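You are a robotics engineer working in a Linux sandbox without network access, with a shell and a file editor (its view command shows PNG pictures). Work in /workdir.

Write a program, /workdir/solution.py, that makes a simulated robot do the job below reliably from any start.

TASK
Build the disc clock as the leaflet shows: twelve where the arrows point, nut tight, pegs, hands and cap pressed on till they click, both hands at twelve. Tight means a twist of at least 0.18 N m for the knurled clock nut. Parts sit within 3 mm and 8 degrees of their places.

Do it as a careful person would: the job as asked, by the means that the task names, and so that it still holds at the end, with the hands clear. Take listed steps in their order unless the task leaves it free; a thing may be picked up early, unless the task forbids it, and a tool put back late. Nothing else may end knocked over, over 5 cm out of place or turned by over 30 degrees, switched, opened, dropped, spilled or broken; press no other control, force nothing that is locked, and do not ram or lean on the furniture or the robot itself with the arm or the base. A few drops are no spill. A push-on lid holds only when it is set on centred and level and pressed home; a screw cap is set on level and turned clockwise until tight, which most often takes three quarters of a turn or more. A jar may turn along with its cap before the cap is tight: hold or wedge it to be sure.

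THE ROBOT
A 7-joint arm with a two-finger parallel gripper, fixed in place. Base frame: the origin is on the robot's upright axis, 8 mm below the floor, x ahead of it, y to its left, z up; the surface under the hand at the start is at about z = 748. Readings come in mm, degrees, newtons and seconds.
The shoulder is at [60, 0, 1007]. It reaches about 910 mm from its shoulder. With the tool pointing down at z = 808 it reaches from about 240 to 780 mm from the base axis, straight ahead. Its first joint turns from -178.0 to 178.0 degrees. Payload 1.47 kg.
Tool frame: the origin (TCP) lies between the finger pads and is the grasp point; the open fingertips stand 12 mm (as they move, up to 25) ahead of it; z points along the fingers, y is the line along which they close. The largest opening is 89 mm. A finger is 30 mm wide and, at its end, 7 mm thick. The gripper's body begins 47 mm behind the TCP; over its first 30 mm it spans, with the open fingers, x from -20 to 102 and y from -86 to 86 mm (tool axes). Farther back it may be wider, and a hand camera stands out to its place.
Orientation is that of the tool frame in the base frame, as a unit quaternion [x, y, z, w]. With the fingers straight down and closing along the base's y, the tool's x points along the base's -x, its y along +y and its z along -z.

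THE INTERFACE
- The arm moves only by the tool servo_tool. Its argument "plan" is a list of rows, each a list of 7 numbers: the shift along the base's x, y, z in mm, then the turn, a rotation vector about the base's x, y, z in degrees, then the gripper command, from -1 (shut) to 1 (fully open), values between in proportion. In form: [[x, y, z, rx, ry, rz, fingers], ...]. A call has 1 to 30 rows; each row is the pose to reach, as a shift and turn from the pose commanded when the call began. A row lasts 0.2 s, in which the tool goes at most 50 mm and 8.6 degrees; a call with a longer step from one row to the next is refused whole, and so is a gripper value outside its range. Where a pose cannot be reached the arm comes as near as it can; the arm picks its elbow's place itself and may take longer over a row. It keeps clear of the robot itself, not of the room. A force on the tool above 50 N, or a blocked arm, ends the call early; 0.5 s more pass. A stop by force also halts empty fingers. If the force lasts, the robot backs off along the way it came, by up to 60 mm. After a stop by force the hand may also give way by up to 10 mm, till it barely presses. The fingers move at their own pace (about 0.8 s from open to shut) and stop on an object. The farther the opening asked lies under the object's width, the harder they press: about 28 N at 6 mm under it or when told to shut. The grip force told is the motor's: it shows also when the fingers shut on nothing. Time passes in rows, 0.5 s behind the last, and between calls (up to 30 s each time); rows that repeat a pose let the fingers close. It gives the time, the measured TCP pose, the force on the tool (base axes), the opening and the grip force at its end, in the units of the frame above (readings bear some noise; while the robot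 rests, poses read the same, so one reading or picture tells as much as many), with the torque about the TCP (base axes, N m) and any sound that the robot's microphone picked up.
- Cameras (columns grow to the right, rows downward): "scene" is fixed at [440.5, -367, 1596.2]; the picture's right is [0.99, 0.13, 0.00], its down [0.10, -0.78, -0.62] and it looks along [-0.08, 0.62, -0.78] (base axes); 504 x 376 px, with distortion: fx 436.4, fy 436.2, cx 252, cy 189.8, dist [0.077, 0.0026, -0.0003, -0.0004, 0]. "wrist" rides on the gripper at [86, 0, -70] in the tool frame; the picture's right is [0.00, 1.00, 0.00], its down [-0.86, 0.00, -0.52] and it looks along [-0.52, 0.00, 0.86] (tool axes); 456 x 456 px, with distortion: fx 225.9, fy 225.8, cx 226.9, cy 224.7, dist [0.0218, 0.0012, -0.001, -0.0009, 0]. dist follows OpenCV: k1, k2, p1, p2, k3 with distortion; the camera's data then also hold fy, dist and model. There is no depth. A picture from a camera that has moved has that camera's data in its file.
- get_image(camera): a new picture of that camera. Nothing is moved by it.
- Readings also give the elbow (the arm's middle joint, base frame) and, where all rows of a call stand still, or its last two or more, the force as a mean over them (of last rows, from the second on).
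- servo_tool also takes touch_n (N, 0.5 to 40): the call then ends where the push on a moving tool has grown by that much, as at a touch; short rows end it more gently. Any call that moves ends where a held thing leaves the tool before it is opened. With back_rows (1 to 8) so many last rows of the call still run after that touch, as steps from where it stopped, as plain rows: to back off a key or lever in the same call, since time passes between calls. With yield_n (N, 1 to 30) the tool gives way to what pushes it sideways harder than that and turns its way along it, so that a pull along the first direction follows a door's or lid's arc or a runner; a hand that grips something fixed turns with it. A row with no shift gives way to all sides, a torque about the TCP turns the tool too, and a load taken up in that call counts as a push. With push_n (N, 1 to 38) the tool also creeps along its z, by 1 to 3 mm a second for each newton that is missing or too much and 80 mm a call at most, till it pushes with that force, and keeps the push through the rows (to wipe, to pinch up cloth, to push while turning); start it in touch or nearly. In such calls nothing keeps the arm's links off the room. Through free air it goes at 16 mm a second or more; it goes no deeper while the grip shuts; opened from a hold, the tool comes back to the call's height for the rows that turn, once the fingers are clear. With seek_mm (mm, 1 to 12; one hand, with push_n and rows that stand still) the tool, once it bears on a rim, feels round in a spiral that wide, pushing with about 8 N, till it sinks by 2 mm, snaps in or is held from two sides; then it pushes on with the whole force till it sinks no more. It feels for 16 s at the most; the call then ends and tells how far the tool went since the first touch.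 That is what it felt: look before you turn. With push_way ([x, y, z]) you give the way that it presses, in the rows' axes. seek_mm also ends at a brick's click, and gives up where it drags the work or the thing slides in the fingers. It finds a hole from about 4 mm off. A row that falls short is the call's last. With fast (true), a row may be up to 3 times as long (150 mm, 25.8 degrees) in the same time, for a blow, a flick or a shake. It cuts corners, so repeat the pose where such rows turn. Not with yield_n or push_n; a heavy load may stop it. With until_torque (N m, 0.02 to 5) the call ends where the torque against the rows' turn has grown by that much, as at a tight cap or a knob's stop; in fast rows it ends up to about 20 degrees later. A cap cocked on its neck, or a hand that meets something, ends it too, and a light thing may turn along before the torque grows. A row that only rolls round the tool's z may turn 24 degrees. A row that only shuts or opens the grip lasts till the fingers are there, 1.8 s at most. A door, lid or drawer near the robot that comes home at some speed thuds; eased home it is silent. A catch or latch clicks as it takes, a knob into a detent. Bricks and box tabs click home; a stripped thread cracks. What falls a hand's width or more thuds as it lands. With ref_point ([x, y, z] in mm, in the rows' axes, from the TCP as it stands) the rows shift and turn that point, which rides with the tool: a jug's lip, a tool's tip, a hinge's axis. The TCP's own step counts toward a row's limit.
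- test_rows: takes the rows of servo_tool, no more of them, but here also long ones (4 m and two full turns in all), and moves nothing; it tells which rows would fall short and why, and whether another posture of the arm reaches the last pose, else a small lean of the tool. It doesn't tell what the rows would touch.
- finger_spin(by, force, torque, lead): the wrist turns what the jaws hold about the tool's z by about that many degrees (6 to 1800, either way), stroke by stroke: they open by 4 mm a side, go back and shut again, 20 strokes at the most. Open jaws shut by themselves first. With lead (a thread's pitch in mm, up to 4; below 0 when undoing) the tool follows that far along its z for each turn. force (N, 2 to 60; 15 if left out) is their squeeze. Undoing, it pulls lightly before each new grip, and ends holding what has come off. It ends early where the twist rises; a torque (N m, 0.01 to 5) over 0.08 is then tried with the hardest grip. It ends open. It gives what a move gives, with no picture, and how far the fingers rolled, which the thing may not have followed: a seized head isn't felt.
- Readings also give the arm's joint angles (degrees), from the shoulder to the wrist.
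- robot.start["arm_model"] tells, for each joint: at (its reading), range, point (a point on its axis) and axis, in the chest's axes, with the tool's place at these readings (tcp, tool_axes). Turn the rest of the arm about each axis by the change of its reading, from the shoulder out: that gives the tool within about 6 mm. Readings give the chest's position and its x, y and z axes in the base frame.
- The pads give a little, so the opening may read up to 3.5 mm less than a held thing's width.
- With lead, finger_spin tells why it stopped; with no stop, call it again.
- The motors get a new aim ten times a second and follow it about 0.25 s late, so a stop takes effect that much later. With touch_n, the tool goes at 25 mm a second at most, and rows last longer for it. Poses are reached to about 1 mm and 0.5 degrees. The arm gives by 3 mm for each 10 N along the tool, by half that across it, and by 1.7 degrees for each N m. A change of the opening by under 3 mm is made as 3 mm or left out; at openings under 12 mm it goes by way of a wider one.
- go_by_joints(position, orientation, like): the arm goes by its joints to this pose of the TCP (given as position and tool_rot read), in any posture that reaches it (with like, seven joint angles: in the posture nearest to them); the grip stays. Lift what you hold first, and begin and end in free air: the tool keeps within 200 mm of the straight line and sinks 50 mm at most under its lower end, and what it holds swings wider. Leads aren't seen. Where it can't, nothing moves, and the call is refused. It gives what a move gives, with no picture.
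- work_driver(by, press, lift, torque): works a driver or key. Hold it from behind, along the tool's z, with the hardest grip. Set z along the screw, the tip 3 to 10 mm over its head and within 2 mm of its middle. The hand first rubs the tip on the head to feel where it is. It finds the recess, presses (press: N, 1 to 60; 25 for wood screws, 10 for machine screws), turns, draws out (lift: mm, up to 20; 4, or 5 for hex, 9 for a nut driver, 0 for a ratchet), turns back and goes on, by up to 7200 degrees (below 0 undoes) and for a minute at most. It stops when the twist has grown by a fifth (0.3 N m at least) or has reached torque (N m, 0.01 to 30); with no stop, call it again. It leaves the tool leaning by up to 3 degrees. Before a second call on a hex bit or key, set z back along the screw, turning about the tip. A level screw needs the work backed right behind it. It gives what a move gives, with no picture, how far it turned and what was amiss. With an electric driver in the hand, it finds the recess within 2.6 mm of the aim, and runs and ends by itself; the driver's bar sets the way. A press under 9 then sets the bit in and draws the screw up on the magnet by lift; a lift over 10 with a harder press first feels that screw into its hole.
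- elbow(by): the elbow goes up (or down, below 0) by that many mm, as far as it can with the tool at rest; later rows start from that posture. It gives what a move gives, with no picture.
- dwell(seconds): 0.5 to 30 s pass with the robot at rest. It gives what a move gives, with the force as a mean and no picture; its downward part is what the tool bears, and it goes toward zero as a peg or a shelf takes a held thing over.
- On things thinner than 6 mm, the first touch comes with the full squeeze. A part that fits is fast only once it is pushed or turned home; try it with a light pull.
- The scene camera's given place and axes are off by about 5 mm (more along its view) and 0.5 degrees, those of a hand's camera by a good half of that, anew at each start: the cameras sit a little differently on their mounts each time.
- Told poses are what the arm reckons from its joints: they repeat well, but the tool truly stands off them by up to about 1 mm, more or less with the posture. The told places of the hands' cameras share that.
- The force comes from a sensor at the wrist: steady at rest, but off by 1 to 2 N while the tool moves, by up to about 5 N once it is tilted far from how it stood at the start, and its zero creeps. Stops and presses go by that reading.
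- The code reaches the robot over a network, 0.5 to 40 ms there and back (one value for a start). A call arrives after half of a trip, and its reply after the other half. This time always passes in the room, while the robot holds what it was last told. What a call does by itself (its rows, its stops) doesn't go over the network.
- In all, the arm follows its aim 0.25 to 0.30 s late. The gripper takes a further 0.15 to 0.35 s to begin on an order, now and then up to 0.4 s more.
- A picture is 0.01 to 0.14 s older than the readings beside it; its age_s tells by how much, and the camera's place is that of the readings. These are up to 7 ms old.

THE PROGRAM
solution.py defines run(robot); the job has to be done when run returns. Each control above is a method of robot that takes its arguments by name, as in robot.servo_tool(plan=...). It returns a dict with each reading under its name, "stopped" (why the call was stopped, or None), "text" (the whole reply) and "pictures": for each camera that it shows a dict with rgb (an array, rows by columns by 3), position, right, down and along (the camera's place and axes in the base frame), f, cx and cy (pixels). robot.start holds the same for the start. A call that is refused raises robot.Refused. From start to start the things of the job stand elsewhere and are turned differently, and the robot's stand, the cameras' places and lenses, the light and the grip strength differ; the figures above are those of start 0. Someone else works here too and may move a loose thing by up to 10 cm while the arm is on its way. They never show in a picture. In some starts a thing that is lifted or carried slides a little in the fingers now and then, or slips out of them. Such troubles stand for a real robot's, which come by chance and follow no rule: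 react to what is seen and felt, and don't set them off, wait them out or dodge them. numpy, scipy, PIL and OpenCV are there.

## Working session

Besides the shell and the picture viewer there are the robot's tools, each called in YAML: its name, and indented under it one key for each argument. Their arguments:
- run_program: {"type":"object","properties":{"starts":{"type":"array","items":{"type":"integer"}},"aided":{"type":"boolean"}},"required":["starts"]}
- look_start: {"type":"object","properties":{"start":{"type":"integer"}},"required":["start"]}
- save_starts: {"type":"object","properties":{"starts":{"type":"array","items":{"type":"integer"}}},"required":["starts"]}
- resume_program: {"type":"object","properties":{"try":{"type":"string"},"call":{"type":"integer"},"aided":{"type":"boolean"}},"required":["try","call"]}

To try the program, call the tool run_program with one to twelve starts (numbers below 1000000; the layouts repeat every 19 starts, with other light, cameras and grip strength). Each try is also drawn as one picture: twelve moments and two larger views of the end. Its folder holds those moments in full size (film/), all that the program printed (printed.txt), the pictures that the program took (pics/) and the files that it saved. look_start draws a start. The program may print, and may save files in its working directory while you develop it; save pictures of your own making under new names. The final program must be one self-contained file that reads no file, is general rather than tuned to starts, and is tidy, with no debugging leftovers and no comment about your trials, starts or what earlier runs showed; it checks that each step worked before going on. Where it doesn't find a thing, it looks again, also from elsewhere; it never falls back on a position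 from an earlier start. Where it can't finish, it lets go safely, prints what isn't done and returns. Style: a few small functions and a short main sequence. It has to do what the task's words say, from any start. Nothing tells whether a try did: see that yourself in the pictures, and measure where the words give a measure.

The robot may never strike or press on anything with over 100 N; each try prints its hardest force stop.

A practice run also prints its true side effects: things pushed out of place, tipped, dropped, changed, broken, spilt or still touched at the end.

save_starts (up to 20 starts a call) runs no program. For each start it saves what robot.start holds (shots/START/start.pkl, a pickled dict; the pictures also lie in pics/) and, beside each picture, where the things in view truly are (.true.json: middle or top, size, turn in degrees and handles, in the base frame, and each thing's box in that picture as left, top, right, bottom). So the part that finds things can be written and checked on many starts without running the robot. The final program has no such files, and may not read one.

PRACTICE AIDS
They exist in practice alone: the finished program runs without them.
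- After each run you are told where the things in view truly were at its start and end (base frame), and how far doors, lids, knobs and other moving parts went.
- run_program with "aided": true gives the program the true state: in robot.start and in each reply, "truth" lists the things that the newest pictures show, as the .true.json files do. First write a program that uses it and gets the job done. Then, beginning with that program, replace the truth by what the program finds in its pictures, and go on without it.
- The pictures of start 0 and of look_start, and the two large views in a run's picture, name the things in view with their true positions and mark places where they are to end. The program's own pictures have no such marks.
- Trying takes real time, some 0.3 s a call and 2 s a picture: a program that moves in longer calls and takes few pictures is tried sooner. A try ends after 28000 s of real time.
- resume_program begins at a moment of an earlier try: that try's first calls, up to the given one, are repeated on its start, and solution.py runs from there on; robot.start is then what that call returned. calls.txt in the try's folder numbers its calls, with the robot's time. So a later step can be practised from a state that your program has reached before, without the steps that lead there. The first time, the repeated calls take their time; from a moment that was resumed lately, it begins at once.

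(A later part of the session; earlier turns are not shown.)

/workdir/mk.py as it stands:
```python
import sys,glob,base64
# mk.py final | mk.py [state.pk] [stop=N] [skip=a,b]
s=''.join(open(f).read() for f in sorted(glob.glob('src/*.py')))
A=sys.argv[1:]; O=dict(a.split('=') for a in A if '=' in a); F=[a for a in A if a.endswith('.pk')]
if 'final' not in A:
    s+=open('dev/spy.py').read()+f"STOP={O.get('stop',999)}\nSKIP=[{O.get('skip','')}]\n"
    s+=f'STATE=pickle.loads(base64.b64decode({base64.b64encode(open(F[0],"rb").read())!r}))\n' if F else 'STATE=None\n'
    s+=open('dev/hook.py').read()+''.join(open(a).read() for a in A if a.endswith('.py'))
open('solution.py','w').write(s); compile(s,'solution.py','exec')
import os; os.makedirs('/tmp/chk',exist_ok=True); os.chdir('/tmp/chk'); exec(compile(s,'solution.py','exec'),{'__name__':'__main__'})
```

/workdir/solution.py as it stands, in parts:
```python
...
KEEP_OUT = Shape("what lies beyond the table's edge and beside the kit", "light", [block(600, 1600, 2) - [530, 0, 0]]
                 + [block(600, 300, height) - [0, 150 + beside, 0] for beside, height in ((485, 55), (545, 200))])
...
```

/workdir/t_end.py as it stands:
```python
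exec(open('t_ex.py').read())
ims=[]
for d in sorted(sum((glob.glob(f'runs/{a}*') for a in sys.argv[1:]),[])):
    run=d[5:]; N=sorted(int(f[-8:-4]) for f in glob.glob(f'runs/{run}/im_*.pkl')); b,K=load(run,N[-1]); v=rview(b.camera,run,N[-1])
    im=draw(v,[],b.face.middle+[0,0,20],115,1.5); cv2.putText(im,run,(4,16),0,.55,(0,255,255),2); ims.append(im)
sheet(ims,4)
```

```bash
cd /workdir
python t_end.py 059; cp v/a.png v/end059.png; rm -f runs/046*/im_*.pkl runs/056*/im_*.pkl; python mk.py && python -c "import ast;ast.parse(open('solution.py').read())" && df -h . | tail -1
```

```text
/dev/vda        252G  4.7G   77G   6% /
```

View /workdir/v/end059.png

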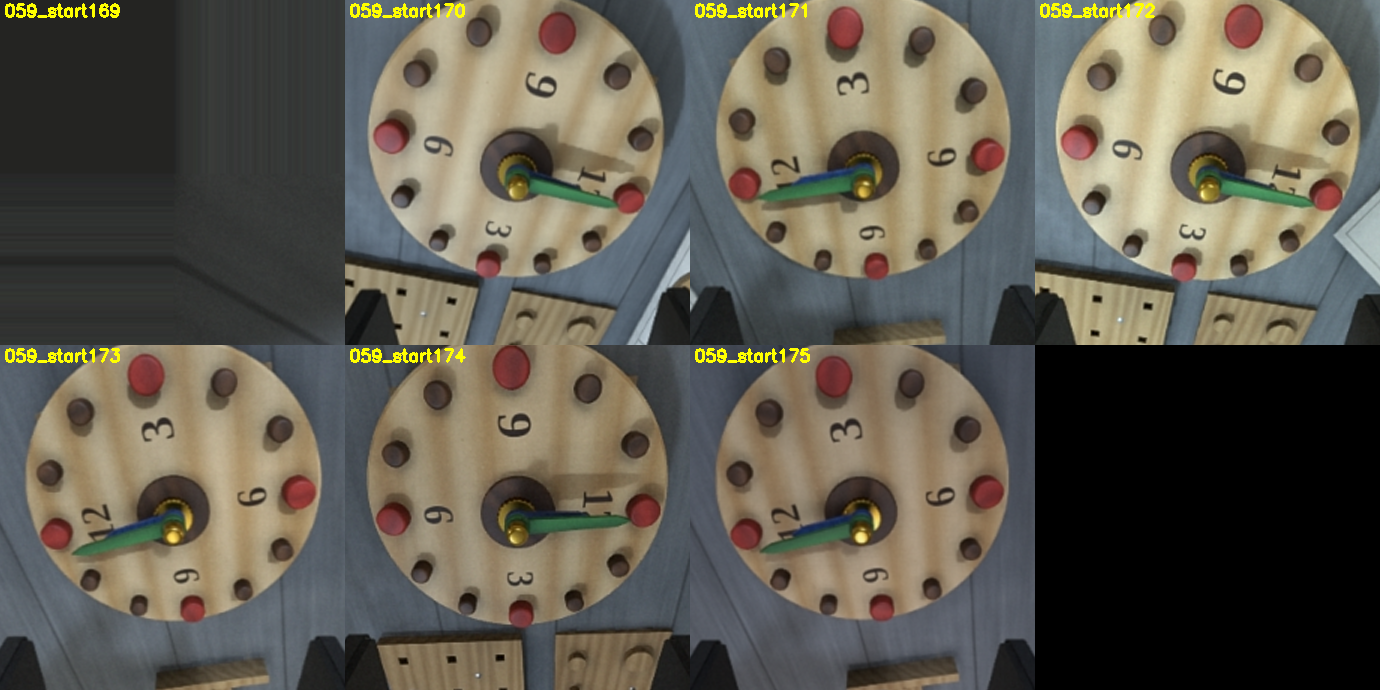

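run_program:
  starts: [176,177,178,179,180,181,182,183]

```text
start 176: the program ran to its end; ended at 1780 s after 1098 calls; force stops 0; side effects: none; picture: runs/060_start176/film.png
truly, at the start (base frame, mm): clock face middle [239.0, 538.0, 769.0], turned -40.0 degrees; brown centre disc middle [649.0, 349.0, 753.0], turned -38.0 degrees; small brown peg middle [307.0, 260.0, 743.0], turned -168.0 degrees; small brown peg middle [525.0, 139.0, 751.0], turned -40.0 degrees; small brown peg middle [531.0, 87.0, 743.0], turned 160.0 degrees; small brown peg middle [602.0, 75.0, 751.0], turned -40.0 degrees; small brown peg middle [386.0, 245.0, 743.0], turned 37.0 degrees; small brown peg middle [556.0, 177.0, 751.0], turned -40.0 degrees; small brown peg middle [595.0, 145.0, 751.0], turned -40.0 degrees; small brown peg middle [633.0, 113.0, 751.0], turned -40.0 degrees; large red peg middle [576.0, 270.0, 745.0], turned 161.0 degrees; large red peg middle [588.0, 216.0, 751.0], turned -40.0 degrees; large red peg middle [627.0, 184.0, 751.0], turned -40.0 degrees; large red peg middle [665.0, 152.0, 751.0], turned -40.0 degrees; knurled clock nut middle [609.0, 303.0, 754.0], turned -43.0 degrees; short blue hour hand middle [697.0, 264.0, 754.0], turned -43.0 degrees
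truly, at the end (base frame, mm): clock face middle [435.0, 374.0, 774.0], turned -40.0 degrees; brown centre disc middle [435.0, 374.0, 785.0], turned -11.0 degrees; small brown peg middle [517.0, 359.0, 785.0], turned -87.0 degrees; small brown peg middle [407.0, 452.0, 785.0], turned -4.0 degrees; small brown peg middle [450.0, 456.0, 785.0], turned 156.0 degrees; small brown peg middle [353.0, 388.0, 785.0], turned -4.0 degrees; small brown peg middle [513.0, 402.0, 785.0], turned -93.0 degrees; small brown peg middle [463.0, 296.0, 785.0], turned -21.0 degrees; small brown peg middle [420.0, 292.0, 785.0], turned -17.0 degrees; small brown peg middle [357.0, 346.0, 785.0], turned -4.0 degrees; large red peg middle [488.0, 437.0, 785.0], turned 159.0 degrees; large red peg middle [498.0, 320.0, 785.0], turned -22.0 degrees; large red peg middle [382.0, 310.0, 785.0], turned -8.0 degrees; large red peg middle [372.0, 427.0, 785.0], turned -1.0 degrees; knurled clock nut middle [435.0, 375.0, 792.0], turned -39.0 degrees; short blue hour hand middle [447.0, 390.0, 801.0], turned -39.0 degrees

start 177: the program ran to its end; ended at 2180 s after 1319 calls; force stops 0; side effects: none; picture: runs/060_start177/film.png
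truly, at the start (base frame, mm): clock face middle [121.0, 515.0, 774.0], turned -39.0 degrees; brown centre disc middle [533.0, 334.0, 759.0], turned -39.0 degrees; small brown peg middle [327.0, 183.0, 749.0], turned -85.0 degrees; small brown peg middle [393.0, 88.0, 749.0], turned -94.0 degrees; small brown peg middle [430.0, 56.0, 749.0], turned -159.0 degrees; small brown peg middle [506.0, 26.0, 749.0], turned -42.0 degrees; small brown peg middle [251.0, 232.0, 749.0], turned 101.0 degrees; small brown peg middle [444.0, 159.0, 756.0], turned -39.0 degrees; small brown peg middle [483.0, 128.0, 756.0], turned -39.0 degrees; small brown peg middle [573.0, 96.0, 749.0], turned -173.0 degrees; large red peg middle [422.0, 294.0, 751.0], turned 110.0 degrees; large red peg middle [475.0, 198.0, 756.0], turned -39.0 degrees; large red peg middle [528.0, 209.0, 751.0], turned -32.0 degrees; large red peg middle [633.0, 120.0, 751.0], turned -3.0 degrees; knurled clock nut middle [494.0, 285.0, 760.0], turned -39.0 degrees; short blue hour hand middle [587.0, 238.0, 754.0], turned -42.0 degrees
truly, at the end (base frame, mm): clock face middle [320.0, 355.0, 780.0], turned -39.0 degrees; brown centre disc middle [320.0, 355.0, 790.0], turned -16.0 degrees; small brown peg middle [398.0, 385.0, 790.0], turned -17.0 degrees; small brown peg middle [333.0, 437.0, 790.0], turned -44.0 degrees; small brown peg middle [349.0, 278.0, 790.0], turned -143.0 degrees; small brown peg middle [307.0, 273.0, 790.0], turned -49.0 degrees; small brown peg middle [402.0, 342.0, 790.0], turned -55.0 degrees; small brown peg middle [242.0, 326.0, 790.0], turned 12.0 degrees; small brown peg middle [238.0, 369.0, 790.0], turned 14.0 degrees; small brown peg middle [290.0, 433.0, 790.0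], turned -60.0 degrees; large red peg middle [372.0, 419.0, 790.0], turned -80.0 degrees; large red peg middle [384.0, 303.0, 790.0], turned -30.0 degrees; large red peg middle [267.0, 291.0, 790.0], turned 62.0 degrees; large red peg middle [256.0, 408.0, 790.0], turned 50.0 degrees; knurled clock nut middle [320.0, 355.0, 797.0], turned -25.0 degrees; short blue hour hand middle [333.0, 371.0, 806.0], turned -41.0 degrees

start 178: the program ran to its end; ended at 2035 s after 1245 calls; force stops 0; side effects: none; picture: runs/060_start178/film.png
truly, at the start (base frame, mm): clock face middle [217.0, 533.0, 771.0], turned -43.0 degrees; brown centre disc middle [609.0, 327.0, 755.0], turned -41.0 degrees; small brown peg middle [367.0, 221.0, 745.0], turned -11.0 degrees; small brown peg middle [457.0, 86.0, 745.0], turned -59.0 degrees; small brown peg middle [515.0, 83.0, 753.0], turned -43.0 degrees; small brown peg middle [656.0, 22.0, 745.0], turned -97.0 degrees; small brown peg middle [476.0, 188.0, 753.0], turned -43.0 degrees; small brown peg middle [513.0, 154.0, 753.0], turned -43.0 degrees; small brown peg middle [550.0, 120.0, 753.0], turned -43.0 degrees; small brown peg middle [718.0, 122.0, 745.0], turned -84.0 degrees; large red peg middle [539.0, 244.0, 747.0], turned -90.0 degrees; large red peg middle [547.0, 190.0, 753.0], turned -43.0 degrees; large red peg middle [624.0, 175.0, 747.0], turned -140.0 degrees; large red peg middle [665.0, 149.0, 750.0], turned -150.0 degrees; knurled clock nut middle [572.0, 275.0, 756.0], turned -43.0 degrees; short blue hour hand middle [655.0, 232.0, 756.0], turned -43.0 degrees
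truly, at the end (base frame, mm): clock face middle [404.0, 358.0, 776.0], turned -44.0 degrees; brown centre disc middle [403.0, 358.0, 787.0], turned 106.0 degrees; small brown peg middle [484.0, 338.0, 786.0], turned -83.0 degrees; small brown peg middle [484.0, 381.0, 786.0], turned -64.0 degrees; small brown peg middle [323.0, 379.0, 786.0], turned 2.0 degrees; small brown peg middle [427.0, 279.0, 786.0], turned -73.0 degrees; small brown peg middle [381.0, 438.0, 786.0], turned -24.0 degrees; small brown peg middle [384.0, 278.0, 786.0], turned -20.0 degrees; small brown peg middle [324.0, 336.0, 786.0], turned -2.0 degrees; small brown peg middle [424.0, 439.0, 786.0], turned -62.0 degrees; large red peg middle [464.0, 301.0, 786.0], turned -97.0 degrees; large red peg middle [346.0, 299.0, 786.0], turned -6.0 degrees; large red peg middle [344.0, 416.0, 786.0], turned -129.0 degrees; large red peg middle [462.0, 418.0, 786.0], turned -14.0 degrees; knurled clock nut middle [403.0, 358.0, 794.0], turned -38.0 degrees; short blue hour hand middle [417.0, 373.0, 803.0], turned -42.0 degrees

start 179: the program ran to its end; ended at 1943 s after 1201 calls; force stops 0; side effects: none; picture: runs/060_start179/film.png
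truly, at the start (base frame, mm): clock face middle [202.0, 519.0, 772.0], turned -44.0 degrees; brown centre disc middle [597.0, 303.0, 756.0], turned -44.0 degrees; small brown peg middle [378.0, 155.0, 746.0], turned -110.0 degrees; small brown peg middle [458.0, 101.0, 754.0], turned -44.0 degrees; small brown peg middle [431.0, 41.0, 746.0], turned -145.0 degrees; small brown peg middle [603.0, -14.0, 746.0], turned -66.0 degrees; small brown peg middle [328.0, 190.0, 746.0], turned 137.0 degrees; small brown peg middle [493.0, 137.0, 754.0], turned -44.0 degrees; small brown peg middle [529.0, 102.0, 754.0], turned -44.0 degrees; small brown peg middle [605.0, 56.0, 746.0], turned 93.0 degrees; large red peg middle [426.0, 248.0, 748.0], turned 180.0 degrees; large red peg middle [528.0, 173.0, 754.0], turned -44.0 degrees; large red peg middle [592.0, 160.0, 748.0], turned -16.0 degrees; large red peg middle [672.0, 93.0, 748.0], turned -178.0 degrees; knurled clock nut middle [553.0, 258.0, 757.0], turned -44.0 degrees; short blue hour hand middle [645.0, 207.0, 752.0], turned -46.0 degrees
truly, at the end (base frame, mm): clock face middle [386.0, 342.0, 777.0], turned -42.0 degrees; brown centre disc middle [386.0, 342.0, 788.0], turned -21.0 degrees; small brown peg middle [467.0, 325.0, 788.0], turned -86.0 degrees; small brown peg middle [307.0, 317.0, 788.0], turned -7.0 degrees; small brown peg middle [403.0, 424.0, 788.0], turned -73.0 degrees; small brown peg middle [360.0, 421.0, 788.0], turned -59.0 degrees; small brown peg middle [465.0, 368.0, 788.0], turned -58.0 degrees; small brown peg middle [368.0, 261.0, 788.0], turned -21.0 degrees; small brown peg middle [305.0, 360.0, 787.0], turned -5.0 degrees; small brown peg middle [411.0, 263.0,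 788.0], turned -110.0 degrees; large red peg middle [324.0, 398.0, 788.0], turned -69.0 degrees; large red peg middle [442.0, 404.0, 788.0], turned -15.0 degrees; large red peg middle [447.0, 287.0, 788.0], turned -22.0 degrees; large red peg middle [330.0, 281.0, 788.0], turned -148.0 degrees; knurled clock nut middle [386.0, 343.0, 795.0], turned -31.0 degrees; short blue hour hand middle [400.0, 357.0, 804.0], turned -43.0 degrees

start 180: the program ran to its end; ended at 2090 s after 1254 calls; force stops 0; side effects: none; picture: runs/060_start180/film.png
truly, at the start (base frame, mm): clock face middle [248.0, 496.0, 779.0], turned -46.0 degrees; brown centre disc middle [632.0, 261.0, 763.0], turned -46.0 degrees; small brown peg middle [342.0, 216.0, 753.0], turned -140.0 degrees; small brown peg middle [421.0, 34.0, 753.0], turned -89.0 degrees; small brown peg middle [519.0, 29.0, 761.0], turned -46.0 degrees; small brown peg middle [514.0, -26.0, 753.0], turned -178.0 degrees; small brown peg middle [482.0, 206.0, 753.0], turned 13.0 degrees; small brown peg middle [521.0, 100.0, 761.0], turned -46.0 degrees; small brown peg middle [555.0, 64.0, 761.0], turned -46.0 degrees; small brown peg middle [692.0, 66.0, 753.0], turned 87.0 degrees; large red peg middle [553.0, 294.0, 755.0], turned -123.0 degrees; large red peg middle [557.0, 135.0, 761.0], turned -46.0 degrees; large red peg middle [592.0, 98.0, 761.0], turned -46.0 degrees; large red peg middle [626.0, 62.0, 761.0], turned -46.0 degrees; knurled clock nut middle [592.0, 215.0, 764.0], turned -17.0 degrees; short blue hour hand middle [668.0, 169.0, 764.0], turned -46.0 degrees
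truly, at the end (base frame, mm): clock face middle [424.0, 312.0, 784.0], turned -48.0 degrees; brown centre disc middle [424.0, 312.0, 795.0], turned -38.0 degrees; small brown peg middle [406.0, 393.0, 794.0], turned -53.0 degrees; small brown peg middle [503.0, 287.0, 795.0], turned -88.0 degrees; small brown peg middle [345.0, 337.0, 794.0], turned 1.0 degrees; small brown peg middle [441.0, 231.0, 795.0], turned -96.0 degrees; small brown peg middle [505.0, 329.0, 795.0], turned 166.0 degrees; small brown peg middle [398.0, 233.0, 795.0], turned -25.0 degrees; small brown peg middle [343.0, 294.0, 794.0], turned 0.0 degrees; small brown peg middle [449.0, 391.0, 795.0], turned -45.0 degrees; large red peg middle [485.0, 368.0, 795.0], turned -80.0 degrees; large red peg middle [479.0, 250.0, 795.0], turned -27.0 degrees; large red peg middle [362.0, 256.0, 796.0], turned -25.0 degrees; large red peg middle [368.0, 373.0, 795.0], turned 8.0 degrees; knurled clock nut middle [424.0, 312.0, 802.0], turned 7.0 degrees; short blue hour hand middle [439.0, 325.0, 811.0], turned -48.0 degrees

start 181: the program ran to its end; ended at 1823 s after 1082 calls; force stops 0; side effects: none; picture: runs/060_start181/film.png
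truly, at the start (base frame, mm): clock face middle [438.0, 202.0, 764.0], turned -85.0 degrees; brown centre disc middle [588.0, -228.0, 749.0], turned -90.0 degrees; small brown peg middle [330.0, -89.0, 739.0], turned 150.0 degrees; small brown peg middle [294.0, -143.0, 739.0], turned -152.0 degrees; small brown peg middle [290.0, -281.0, 739.0], turned 10.0 degrees; small brown peg middle [330.0, -458.0, 739.0], turned -44.0 degrees; small brown peg middle [398.0, -228.0, 746.0], turned -85.0 degrees; small brown peg middle [402.0, -278.0, 746.0], turned -85.0 degrees; small brown peg middle [406.0, -327.0, 746.0], turned -85.0 degrees; small brown peg middle [569.0, -430.0, 739.0], turned -23.0 degrees; large red peg middle [447.0, -224.0, 746.0], turned -85.0 degrees; large red peg middle [490.0, -264.0, 741.0], turned -40.0 degrees; large red peg middle [456.0, -323.0, 746.0], turned -85.0 degrees; large red peg middle [494.0, -366.0, 741.0], turned -109.0 degrees; knurled clock nut middle [527.0, -227.0, 750.0], turned -85.0 degrees; short blue hour hand middle [584.0, -327.0, 741.0], turned -87.0 degrees
truly, at the end (base frame, mm): clock face middle [458.0, -52.0, 770.0], turned -87.0 degrees; brown centre disc middle [459.0, -52.0, 780.0], turned -70.0 degrees; small brown peg middle [532.0, -90.0, 780.0], turned 42.0 degrees; small brown peg middle [504.0, -122.0, 780.0], turned 47.0 degrees; small brown peg middle [528.0, -7.0, 780.0], turned 80.0 degrees; small brown peg middle [496.0, 22.0, 780.0], turned 110.0 degrees; small brown peg middle [389.0, -98.0, 780.0], turned -76.0 degrees; small brown peg middle [384.0, -15.0, 780.0], turned -46.0 degrees; small brown peg middle [413.0, 17.0, 780.0], turned -35.0 degrees; small brown peg middle [421.0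, -126.0, 780.0], turned 81.0 degrees; large red peg middle [541.0, -48.0, 780.0], turned -65.0 degrees; large red peg middle [463.0, -135.0, 780.0], turned -58.0 degrees; large red peg middle [375.0, -57.0, 780.0], turned -52.0 degrees; large red peg middle [454.0, 31.0, 780.0], turned -107.0 degrees; knurled clock nut middle [458.0, -52.0, 787.0], turned -95.0 degrees; short blue hour hand middle [478.0, -50.0, 796.0], turned -84.0 degrees

start 182: the program ran to its end; ended at 2009 s after 1208 calls; force stops 0; side effects: none; picture: runs/060_start182/film.png
truly, at the start (base frame, mm): clock face middle [422.0, 160.0, 779.0], turned -88.0 degrees; brown centre disc middle [559.0, -274.0, 764.0], turned -85.0 degrees; small brown peg middle [279.0, -276.0, 754.0], turned 178.0 degrees; small brown peg middle [281.0, -329.0, 754.0], turned -139.0 degrees; small brown peg middle [281.0, -377.0, 754.0], turned 174.0 degrees; small brown peg middle [317.0, -419.0, 762.0], turned -88.0 degrees; small brown peg middle [456.0, -206.0, 754.0], turned 47.0 degrees; small brown peg middle [363.0, -317.0, 762.0], turned -88.0 degrees; small brown peg middle [365.0, -367.0, 762.0], turned -88.0 degrees; small brown peg middle [367.0, -417.0, 762.0], turned -88.0 degrees; large red peg middle [314.0, -125.0, 756.0], turned -34.0 degrees; large red peg middle [328.0, -217.0, 756.0], turned 71.0 degrees; large red peg middle [415.0, -366.0, 762.0], turned -88.0 degrees; large red peg middle [417.0, -416.0, 762.0], turned -88.0 degrees; knurled clock nut middle [495.0, -283.0, 763.0], turned -89.0 degrees; short blue hour hand middle [543.0, -375.0, 756.0], turned -85.0 degrees
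truly, at the end (base frame, mm): clock face middle [430.0, -95.0, 785.0], turned -88.0 degrees; brown centre disc middle [430.0, -95.0, 795.0], turned -61.0 degrees; small brown peg middle [503.0, -133.0, 795.0], turned 75.0 degrees; small brown peg middle [474.0, -165.0, 795.0], turned 5.0 degrees; small brown peg middle [500.0, -51.0, 795.0], turned 91.0 degrees; small brown peg middle [385.0, -25.0, 795.0], turned -36.0 degrees; small brown peg middle [391.0, -169.0, 795.0], turned 42.0 degrees; small brown peg middle [468.0, -21.0, 795.0], turned -29.0 degrees; small brown peg middle [360.0, -139.0, 795.0], turned -68.0 degrees; small brown peg middle [356.0, -57.0, 795.0], turned -40.0 degrees; large red peg middle [513.0, -92.0, 795.0], turned -11.0 degrees; large red peg middle [433.0, -178.0, 795.0], turned 117.0 degrees; large red peg middle [347.0, -98.0, 795.0], turned -58.0 degrees; large red peg middle [426.0, -12.0, 795.0], turned -43.0 degrees; knurled clock nut middle [430.0, -94.0, 802.0], turned -91.0 degrees; short blue hour hand middle [450.0, -93.0, 812.0], turned -87.0 degrees

start 183: the program ran to its end; ended at 1766 s after 1121 calls; force stops 0; side effects: none; picture: runs/060_start183/film.png
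truly, at the start (base frame, mm): clock face middle [431.0, 203.0, 768.0], turned -97.0 degrees; brown centre disc middle [501.0, -239.0, 753.0], turned -92.0 degrees; small brown peg middle [237.0, -81.0, 743.0], turned 121.0 degrees; small brown peg middle [252.0, -254.0, 751.0], turned -97.0 degrees; small brown peg middle [246.0, -304.0, 751.0], turned -97.0 degrees; small brown peg middle [207.0, -405.0, 743.0], turned 113.0 degrees; small brown peg middle [255.0, -131.0, 743.0], turned -71.0 degrees; small brown peg middle [301.0, -260.0, 751.0], turned -97.0 degrees; small brown peg middle [296.0, -310.0, 751.0], turned -97.0 degrees; small brown peg middle [357.0, -487.0, 743.0], turned 63.0 degrees; large red peg middle [435.0, -166.0, 745.0], turned -165.0 degrees; large red peg middle [351.0, -266.0, 751.0], turned -97.0 degrees; large red peg middle [345.0, -315.0, 751.0], turned -97.0 degrees; large red peg middle [446.0, -468.0, 745.0], turned 27.0 degrees; knurled clock nut middle [436.0, -237.0, 754.0], turned -97.0 degrees; short blue hour hand middle [448.0, -328.0, 753.0], turned -97.0 degrees
truly, at the end (base frame, mm): clock face middle [401.0, -49.0, 774.0], turned -97.0 degrees; brown centre disc middle [401.0, -50.0, 784.0], turned -74.0 degrees; small brown peg middle [434.0, -126.0, 784.0], turned 38.0 degrees; small brown peg middle [325.0, -81.0, 784.0], turned -47.0 degrees; small brown peg middle [369.0, 27.0, 784.0], turned -34.0 degrees; small brown peg middle [478.0, -17.0, 785.0], turned 47.0 degrees; small brown peg middle [467.0, -100.0, 784.0], turned 99.0 degrees; small brown peg middle [452.0, 17.0, 784.0], turned -53.0 degrees; small brown peg middle [335.0, 1.0, 785.0], turned -31.0 degrees; small brown peg middle [351.0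, -115.0, 784.0], turned 88.0 degrees; large red peg middle [319.0, -39.0, 784.0], turned -160.0 degrees; large red peg middle [484.0, -60.0, 784.0], turned -57.0 degrees; large red peg middle [391.0, -132.0, 784.0], turned -79.0 degrees; large red peg middle [412.0, 33.0, 784.0], turned 73.0 degrees; knurled clock nut middle [401.0, -50.0, 791.0], turned -97.0 degrees; short blue hour hand middle [421.0, -53.0, 801.0], turned -98.0 degrees
```

```bash
cd /workdir && ./T 060 | sed 's/ [a-z]\{3\}[0-9]*@[0-9]*//g' | cut -c1-400; for r in runs/060*; do echo -n "${r#runs/} snaps $(grep -c 'heard: snap' $r/log.txt) printed[$(cat $r/printed.txt)] "; grep '^on spindle .*hand\|fit check_clock .*hand' $r/log.txt | sed 's/on spindle \(.\)[a-z]* hand \[[^]]*\] t\([0-9]*\) y\([-0-9]*\) m.*/\1:t\2y\3/; s/ fit check_clock \(.\)[a-z]* hand \[[^]]*\] */END\1/; s/\[ *-\?0\. *-\?0\. *//; s/\]//; s/ m0.*//; s/m0\..*//' | tr '\n' ' '; echo; done; python t_end.py 060
```

```text
## 060_start176: survey mount_face !minute hand did not stay in line with its seat#975 !minute hand did not stay in line with its seat#1006 END call 1098 cpu 68 real 2161 
## 060_start177: survey mount_face !fingers missed the red peg#57 !red peg is not where it was#65 !red peg did not stay in line with its seat#444 END call 1319 cpu 116 real 2374 
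## 060_start178: survey mount_face !fingers missed the brown peg#448 !brown peg is not where it was#461 END call 1245 cpu 103 real 2278 
## 060_start179: survey mount_face !nut does not go on#208 !brown peg is not where it was#718 END call 1201 cpu 75 real 2150 
## 060_start180: survey mount_face !fingers missed the brown peg#58 !brown peg is not where it was#66 !cap did not click#1225 END call 1254 cpu 108 real 2391 
## 060_start181: survey mount_face END call 1082 cpu 66 real 2082 
## 060_start182: survey mount_face END call 1208 cpu 80 real 2239 
## 060_start183: survey mount_face END call 1121 cpu 66 real 2061 
060_start176 snaps 15 printed[] h:t8y94 m:t6y95 m:t6y95 m:t6y98 m:t6y98 m:t6y90 ENDh ENDm 
060_start177 snaps 15 printed[] h:t8y89 m:t6y90 ENDh ENDm 
060_start178 snaps 15 printed[] h:t8y91 m:t7y89 ENDh0.7 END 
060_start179 snaps 15 printed[] h:t7y92 m:t6y92 ENDh ENDm 
060_start180 snaps 15 printed[] h:t10y90 m:t7y88 ENDh-1.3 ENDm 
060_start181 snaps 15 printed[] h:t8y88 m:t6y88 ENDh ENDm 
060_start182 snaps 15 printed[] h:t8y88 m:t6y90 ENDh ENDm-2.1 
060_start183 snaps 15 printed[] m:t7y87 ENDh-0.6 ENDm 
```

View /workdir/v/a.png

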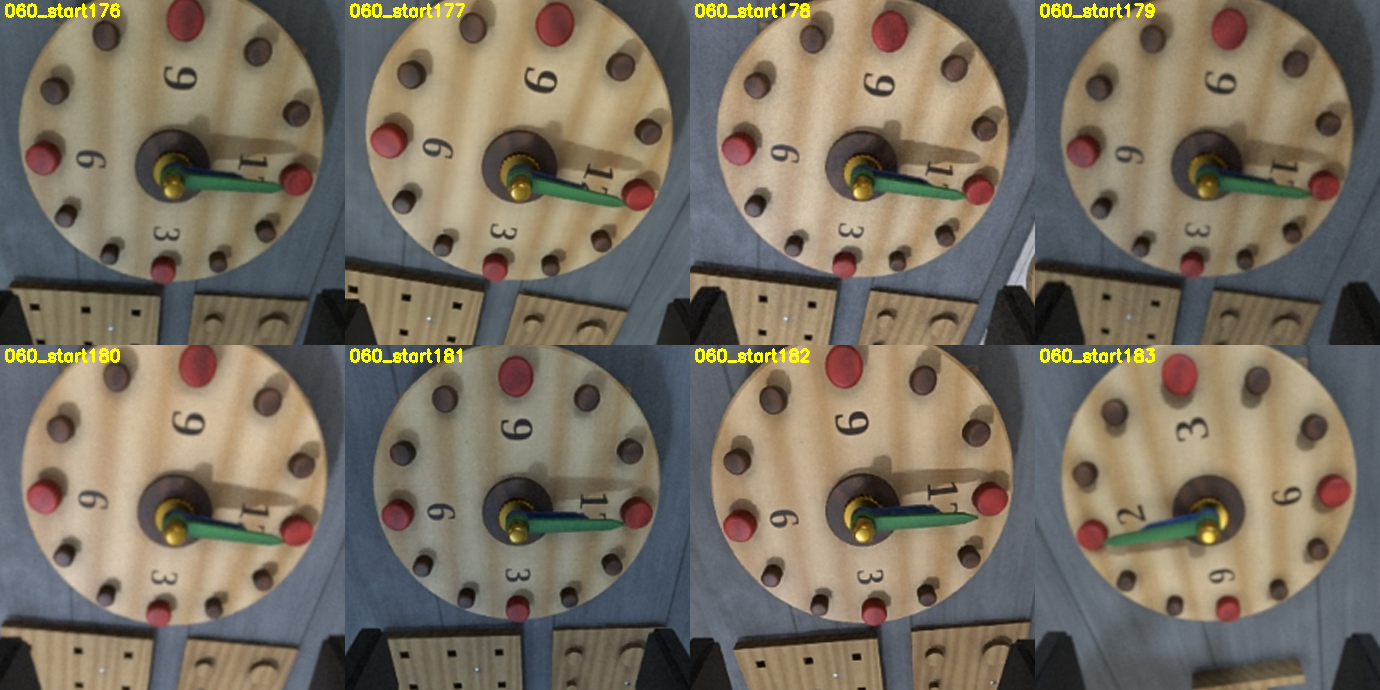

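```bash
cd /workdir && grep 'fit check_clock minute' runs/060_start178/log.txt; ./S 060_start179 160 290 170 | grep -v 'go_by\|fit \|best_fit' | head -90
```

```text
 fit check_clock minute hand [ 0.2 -0.5  0.1] [ 0.  -0.   0.6] m0.65
face face [253.9 -1.3 38. ] t0 y90 m1.00 
=== mount [(nut, 0)] call 161 cpu 20 real 216
on spindle None
examined nut [435.3 54.2 17.4] t0 y-113 m0.79 im 173
#174 servo {plan: 3} t250 [453.5 43.7 69.8] F [ 0.1 -0.2 0.2] w 38.3 
#176 servo {plan: 10, touch_n: 5} t255 [435.2 53.8 39.2] F [0.1 0.1 0.3] w 38.3 
#177 servo {plan: 3} t256 [435.3 53.8 39.3] F [ 0.1 -0. 0.6] w 25.2 
picked sc1.06 o12 lean0 w25.2 at [ 0.4 -0. 22. ] 
#178 servo {plan: 2} t258 [435.8 54.1 63.8] F [ 0.3 0.1 -0.1] w 25.2 
#185 servo {plan: 25, touch_n: 3} t266 [254.3 -1. 86.7] F [ 0.6 -0.1 -0. ] w 25.2 stopped in row 20: touch
#186 servo {plan: 7, push_n: 3, yield_n: 1} t268 [254.3 -0.9 85. ] F [ 1. -0.9 4.1] w 25.2 
#187 servo {plan: 7, push_n: 1, yield_n: 1} t270 [254.5 -1.2 85. ] F [0.3 0.1 0.3] w 25.2 
 slide (3,) [254.3 -0.4 59.1] 
#188 servo {plan: 2} t271 [254.5 -1.1 88.9] F [ 0.1 -0.4 -0.2] w 25.2 
#190 servo {plan: 8, touch_n: 3} t273 [254.3 -1. 84.7] F [ 0.1 -0.1 0.6] w 25.2 stopped in row 5: touch
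#191 servo {plan: 7, push_n: 3, yield_n: 1} t275 [254.4 -0.7 84.7] F [ 0.1 -0. 2.8] w 25.2 
#192 servo {plan: 7, push_n: 1, yield_n: 1} t277 [254.3 -0.8 84.7] F [ 0.1 -0. 0.4] w 25.2 
 slide (3,) [254.3 -0.2 58.8] 
#193 servo {plan: 2} t278 [254.5 -0.8 88.8] F [ 0.1 0.1 -0.2] w 25.2 
#195 servo {plan: 8, touch_n: 3} t280 [253.2 -1.6 88.4] F [ 0.9 0.9 -0.2] w 25.2 stopped in row 4: touch
#196 servo {plan: 7, push_n: 3, yield_n: 1} t282 [254.2 -1.6 87.4] F [2. 2.1 2.4] w 25.2 
#197 servo {plan: 7, push_n: 1, yield_n: 1} t284 [254.2 -1.5 87.5] F [0.4 0.8 0.5] w 25.2 
 slide (3,) [254.2 -1.1 61.5] 
#198 servo {plan: 2} t285 [254.1 -1.1 91.5] F [-0.1 0.2 -0.1] w 25.2 
#200 servo {plan: 10, touch_n: 3} t287 [253.5 -0.9 87.8] F [0.9 0.1 0.3] w 25.2 stopped in row 5: touch
#201 servo {plan: 7, push_n: 3, yield_n: 1} t289 [253.6 -0.6 87.6] F [2.1 1.4 2.3] w 25.2 
#202 servo {plan: 7, push_n: 1, yield_n: 1} t291 [254.3 -0.4 87.5] F [0.1 0.1 0.1] w 25.2 
 slide (3,) [253.7 -0.1 61.7] 
#203 servo {plan: 2} t292 [254.4 -0.5 91.7] F [ 0.1 0.3 -0. ] w 25.2 
#205 servo {plan: 10, touch_n: 3} t294 [254.7 -1.3 84.9] F [ 0.5 2. -0.9] w 25.2 stopped in row 7: touch
#206 servo {plan: 7, push_n: 3, yield_n: 1} t296 [254.8 -1. 84.6] F [0.6 0.3 2.6] w 25.2 
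#207 servo {plan: 7, push_n: 1, yield_n: 1} t298 [254.8 -1. 84.6] F [ 0.4 -0.4 2.7] w 25.2 
 slide (3,) [254.7 -0.6 58.7] 
#208 servo {plan: 2} t299 [254.9 -0.9 88. ] F [ 0.1 0.2 -0.3] w 25.2 
!!! TROUBLE the nut does not go on call 208
#209 servo {plan: 3} t301 [255.2 -1.6 137.8] F [ 0. 0.1 -0.4] w 25.2 
#214 servo {plan: 5} t306 [114.1 89.2 39.1] F [ 0.1 0.4 -0. ] w 25.2 
#215 servo {plan: 17, touch_n: 3} t309 [114.9 90. 28.5] F [-0.1 0.4 0.4] w 25.2 stopped in row 13: touch
#216 servo {plan: 3} t310 [114.9 90. 28.5] F [-0.1 0.2 0.4] w 33.6 
let go nut [114.6 90.4 6.6] t0 y-80 m1.00 
#217 servo {plan: 2} t311 [115.2 90.1 54.2] F [-0.1 0.2 -0. ] w 33.6 
#218 servo {plan: 3} t313 [115.2 90. 54.1] F [-0.1 0.1 0.1] w 88.7 
on spindle None
#228 servo {plan: 4} t327 [124.1 109.1 59. ] F [-0.1 0.5 0.2] w 88.7 
#230 servo {plan: 2} t328 [123.9 109.3 84.2] F [ 0.2 0.2 -0.1] w 88.7 
examined nut [114.9 90.2 3.6] t0 y49 m0.61 im 232
#233 servo {plan: 3} t334 [94.4 96.3 59.6] F [-0.1 0.4 0.2] w 38.3 
#235 servo {plan: 10, touch_n: 5} t338 [114.5 90.1 25.2] F [-0.1 0.4 0.3] w 38.3 
#236 servo {plan: 3} t340 [114.6 90.2 25.5] F [0.2 0.6 0.9] w 25.2 
picked sc1.01 o12 lean0 w25.2 at [-0. -0. 21.9] 
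#237 servo {plan: 3} t341 [115. 90.1 75.4] F [0.1 0.4 0.1] w 25.2 
#244 servo {plan: 24, touch_n: 3} t350 [254.6 -0.5 82. ] F [0.4 0.7 0.6] w 25.2 stopped in row 23: touch
#245 servo {plan: 7, push_n: 3, yield_n: 1} t352 [254.6 -0.5 82. ] F [ 1. -0. 2.9] w 25.2 
#246 servo {plan: 7, push_n: 1, yield_n: 1} t354 [254.6 -0.5 82. ] F [0.3 0.4 0.3] w 25.2 
 slide (3,) [254.6 -0.5 56.1] 
#247 servo {plan: 3} t356 [254.6 -0.5 82. ] F [0. 0.3 0.2] w 32.5 
let go nut [254.6 -0.5 60.1] t0 y40 m1.00 
#248 servo {plan: 2} t356 [254.7 -0.7 106.8] F [0.1 0.1 0.2] w 32.5 
#249 servo {plan: 3} t358 [254.6 -0.8 106.9] F [0.1 0.1 0.1] w 88.7 
on spindle nut [254.5 -0.6 60.6] t0 y95 m0.70
#256 servo {plan: 3} t368 [274.7 -5. 129.8] F [0. 0.3 0.1] w 36.0 
#258 servo {plan: 4} t372 [254. -1.1 88.1] F [-0.1 0.1 -0.1] w 36.0 
#259 servo {plan: 3} t373 [254.9 0.1 80. ] F [0.1 0.2 0.2] w 36.0 
#260 finge {by: 900, force: 15, torque: 0.25, lead: 0.75} t435 [255.3 -0.5 79.1] F [-0.1 -0.1 -0.1] w 38.9 fingers rolled: 900.0 | strokes: 7
#261 servo {plan: 2} t436 [255.4 -0.6 103.9] F [ 0. 0.1 -0.2] w 35.7 
#263 servo {plan: 2} t438 [254.1 -0.7 79.6] F [-0.1 0.1 -0.1] w 35.7 
#264 finge {by: 900, force: 15, torque: 0.25, lead: 0.75} t500 [255.5 -0.4 79. ] F [-0.3 0. 0.2] w 38.9 fingers rolled: 900.0 | strokes: 7
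#265 servo {plan: 2} t501 [255.8 -0.4 103.5] F [ 0.1 -0.4 0. ] w 35.7 
#267 servo {plan: 2} t503 [254.8 -0.8 79.4] F [-0. -0.1 -0.1] w 35.7 
#268 finge {by: 900, force: 15, torque: 0.25, lead: 0.75} t539 [255.7 -1. 79.7] F [-0.1 0. 0.1] w 38.9 fingers rolled: 393.0 | strokes: 5 | stopped: the twist at the wris
#269 servo {plan: 2} t540 [255.2 -1.6 104.3] F [-0.1 -0.1 0.1] w 36.0 
#270 servo {plan: 3} t542 [255.3 -1.5 104.7] F [-0.1 0.1 0.2] w 88.7 
on spindle nut [255.1 0. 55.9] t0 y82 m0.55
face face [255. 0. 38.2] t0 y93 m1.00 
=== mount [(red peg, 12)] call 282 cpu 25 real 638
examined red peg [475.5 -24.9 17.8] t0 y54 m0.96 im 288
#289 servo {plan: 3} t568 [492.2 -37.6 72.9] F [-0.2 0.4 0.1] w 31.6 
```

```bash
cd /workdir && ./S 060_start177 415 475 170 | grep -v 'go_by\|fit \|best_fit' | head -50; ./S 060_start177 44 70 170 | grep -v 'go_by\|fit \|best_fit'
```

```text
#416 servo {plan: 4} t780 [255.4 -78.4 100.3] F [-0.1 -0.3 0.4] w 19.7 
#419 servo {plan: 4} t782 [253.6 -78.6 81. ] F [-0.4 0. 0.1] w 19.7 
#420 servo {plan: 3} t783 [253.5 -78.5 80.1] F [-0.6 -0.2 0.1] w 19.7 
#421 servo {plan: 3} t784 [253.7 -78.5 79.2] F [-0.4 0. 0. ] w 19.7 
#422 servo {plan: 3} t785 [253.6 -78.3 78.3] F [-0.2 -0.3 0.8] w 19.7 
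#423 servo {plan: 3} t786 [253.6 -78.3 77.8] F [-0.2 -0.5 1.6] w 19.7 
#424 servo {plan: 3} t788 [253.4 -78.6 76.8] F [-0.3 -1. 2.7] w 19.7 
#425 servo {plan: 3} t789 [253.4 -78.6 76.3] F [-0. -1.6 4. ] w 19.7 
#426 servo {plan: 3} t790 [253.7 -78.7 80.2] F [-0.4 -0. -0.3] w 19.7 
#427 servo {plan: 3} t791 [253.8 -78.7 79.4] F [-0.2 -0.2 0. ] w 19.7 
#428 servo {plan: 3} t792 [253.6 -78.4 78.5] F [-0.1 0.1 0.6] w 19.7 
#429 servo {plan: 3} t793 [253.5 -78.3 77.6] F [-0.1 -0.6 1.9] w 19.7 
#430 servo {plan: 3} t794 [253.5 -78.4 77.7] F [-0.2 -0.1 0.3] w 19.7 
#431 servo {plan: 3} t796 [253.5 -78.3 77.4] F [ 0.1 -0.6 2. ] w 19.7 
#432 servo {plan: 3} t797 [253.5 -78.4 77.5] F [ 0. -0. 0.4] w 19.7 
#433 servo {plan: 3} t798 [253.5 -78.4 77.5] F [-0. -0.1 0.3] w 19.7 
#434 servo {plan: 3} t799 [253.5 -78.4 77.3] F [ 0. -0.6 2.1] w 19.7 
#435 servo {plan: 3} t800 [253.5 -78.4 77.4] F [0.2 0.1 0.9] w 19.7 
 start True 6.0:1.5/0.6 4.5:3.9/1.7 5.6:0.8/0.6 [0. 0.5]
#436 servo {plan: 3} t802 [253.5 -78.4 77.4] F [-0. -0.3 0. ] w 28.6 
let go red peg [253.6 -82.8 56.6] t0 y50 m1.00 
#437 servo {plan: 2} t803 [253.7 -79.2 102.2] F [-0.5 0.4 -0.1] w 28.6 
#438 servo {plan: 3} t805 [254.1 -78.8 102.2] F [-0.4 0. -0.1] w 88.7 
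examined red peg [254.2 -77. 56. ] t43 y30 m0.84 im 444
!!! TROUBLE the red peg did not stay in line with its seat call 444
examined red peg [254.2 -76.9 56.1] t43 y30 m0.86 im 450
#451 servo {plan: 3} t822 [275.6 -79.2 116.1] F [-0.8 0.3 0.3] w 31.6 
#453 servo {plan: 9, touch_n: 5} t825 [264.8 -71. 78.1] F [-0.5 -0. 0.1] w 31.6 
#454 servo {plan: 3} t827 [264.8 -71. 78.2] F [-0.6 0.1 0.2] w 20.1 
picked sc0.95 o12 lean0 w20.1 at [-12. -0. 22.1] 
#455 servo {plan: 2} t828 [264.5 -70.6 103.7] F [-0.2 -0.1 0.2] w 20.1 
#458 servo {plan: 4} t835 [216.7 -44.1 92.4] F [-0.5 -0.7 -0.2] w 20.1 
#459 servo {plan: 14, touch_n: 3} t838 [217.1 -43.7 81.5] F [ 0.1 -0.6 -0.1] w 20.1 stopped in row 13: touch
#460 servo {plan: 3} t840 [217.1 -43.7 81.5] F [ 0. -0.6 -0.4] w 28.9 
let go red peg [210.9 -43.2 57.1] t0 y-156 m1.00 
#461 servo {plan: 2} t840 [216.5 -44. 106.2] F [-0.6 -0.7 -0.5] w 28.9 
#462 servo {plan: 3} t842 [216.8 -43.8 106.4] F [-0.5 -0.5 -0.5] w 88.7 
examined red peg [210.5 -43.7 57.1] t0 y41 m0.98 im 468
#469 servo {plan: 2} t852 [231.7 -43.3 137.5] F [-0.2 -0.3 0.1] w 88.7 
#470 servo {plan: 3} t854 [231.8 -43.3 137.6] F [-0.3 -0.4 0.1] w 31.6 
#472 servo {plan: 10, touch_n: 5} t859 [210.7 -44.4 77.7] F [-0.3 -0.5 0.1] w 31.6 
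#473 servo {plan: 3} t861 [210.7 -44.4 77.7] F [-0.2 -0.4 0.1] w 20.1 
picked sc1.16 o12 lean0 w20.1 at [ 0.8 -0. 20.6] 
#474 servo {plan: 2} t862 [210.8 -44.1 102.9] F [-0.1 -0.2 0.5] w 20.1 
scan 17 
=== mount_face [] call 46 cpu 14 real 74
examined red peg [373.7 17.1 11.6] t0 y40 m1.02 im 52
#53 servo {plan: 3} t77 [393. 8.8 66. ] F [-0.1 0.1 0.5] w 32.3 
#55 servo {plan: 9, touch_n: 5} t82 [374. 16.9 29.7] F [0.1 0.1 0.4] w 32.3 
#56 servo {plan: 3} t83 [374. 16.9 29.7] F [0.2 0.1 0.5] w 0.0 
#57 servo {plan: 3} t85 [374. 16.9 29.7] F [0.2 0.1 0.5] w 32.0 
!!! TROUBLE the fingers missed the red peg call 57
#58 servo {plan: 3} t86 [373.7 16.8 79.4] F [-0.1 -0.1 0.1] w 32.0 
#59 servo {plan: 3} t88 [374. 16.9 79.6] F [0. 0.1 0.1] w 88.7 
!!! TROUBLE the red peg is not where it was call 65
```

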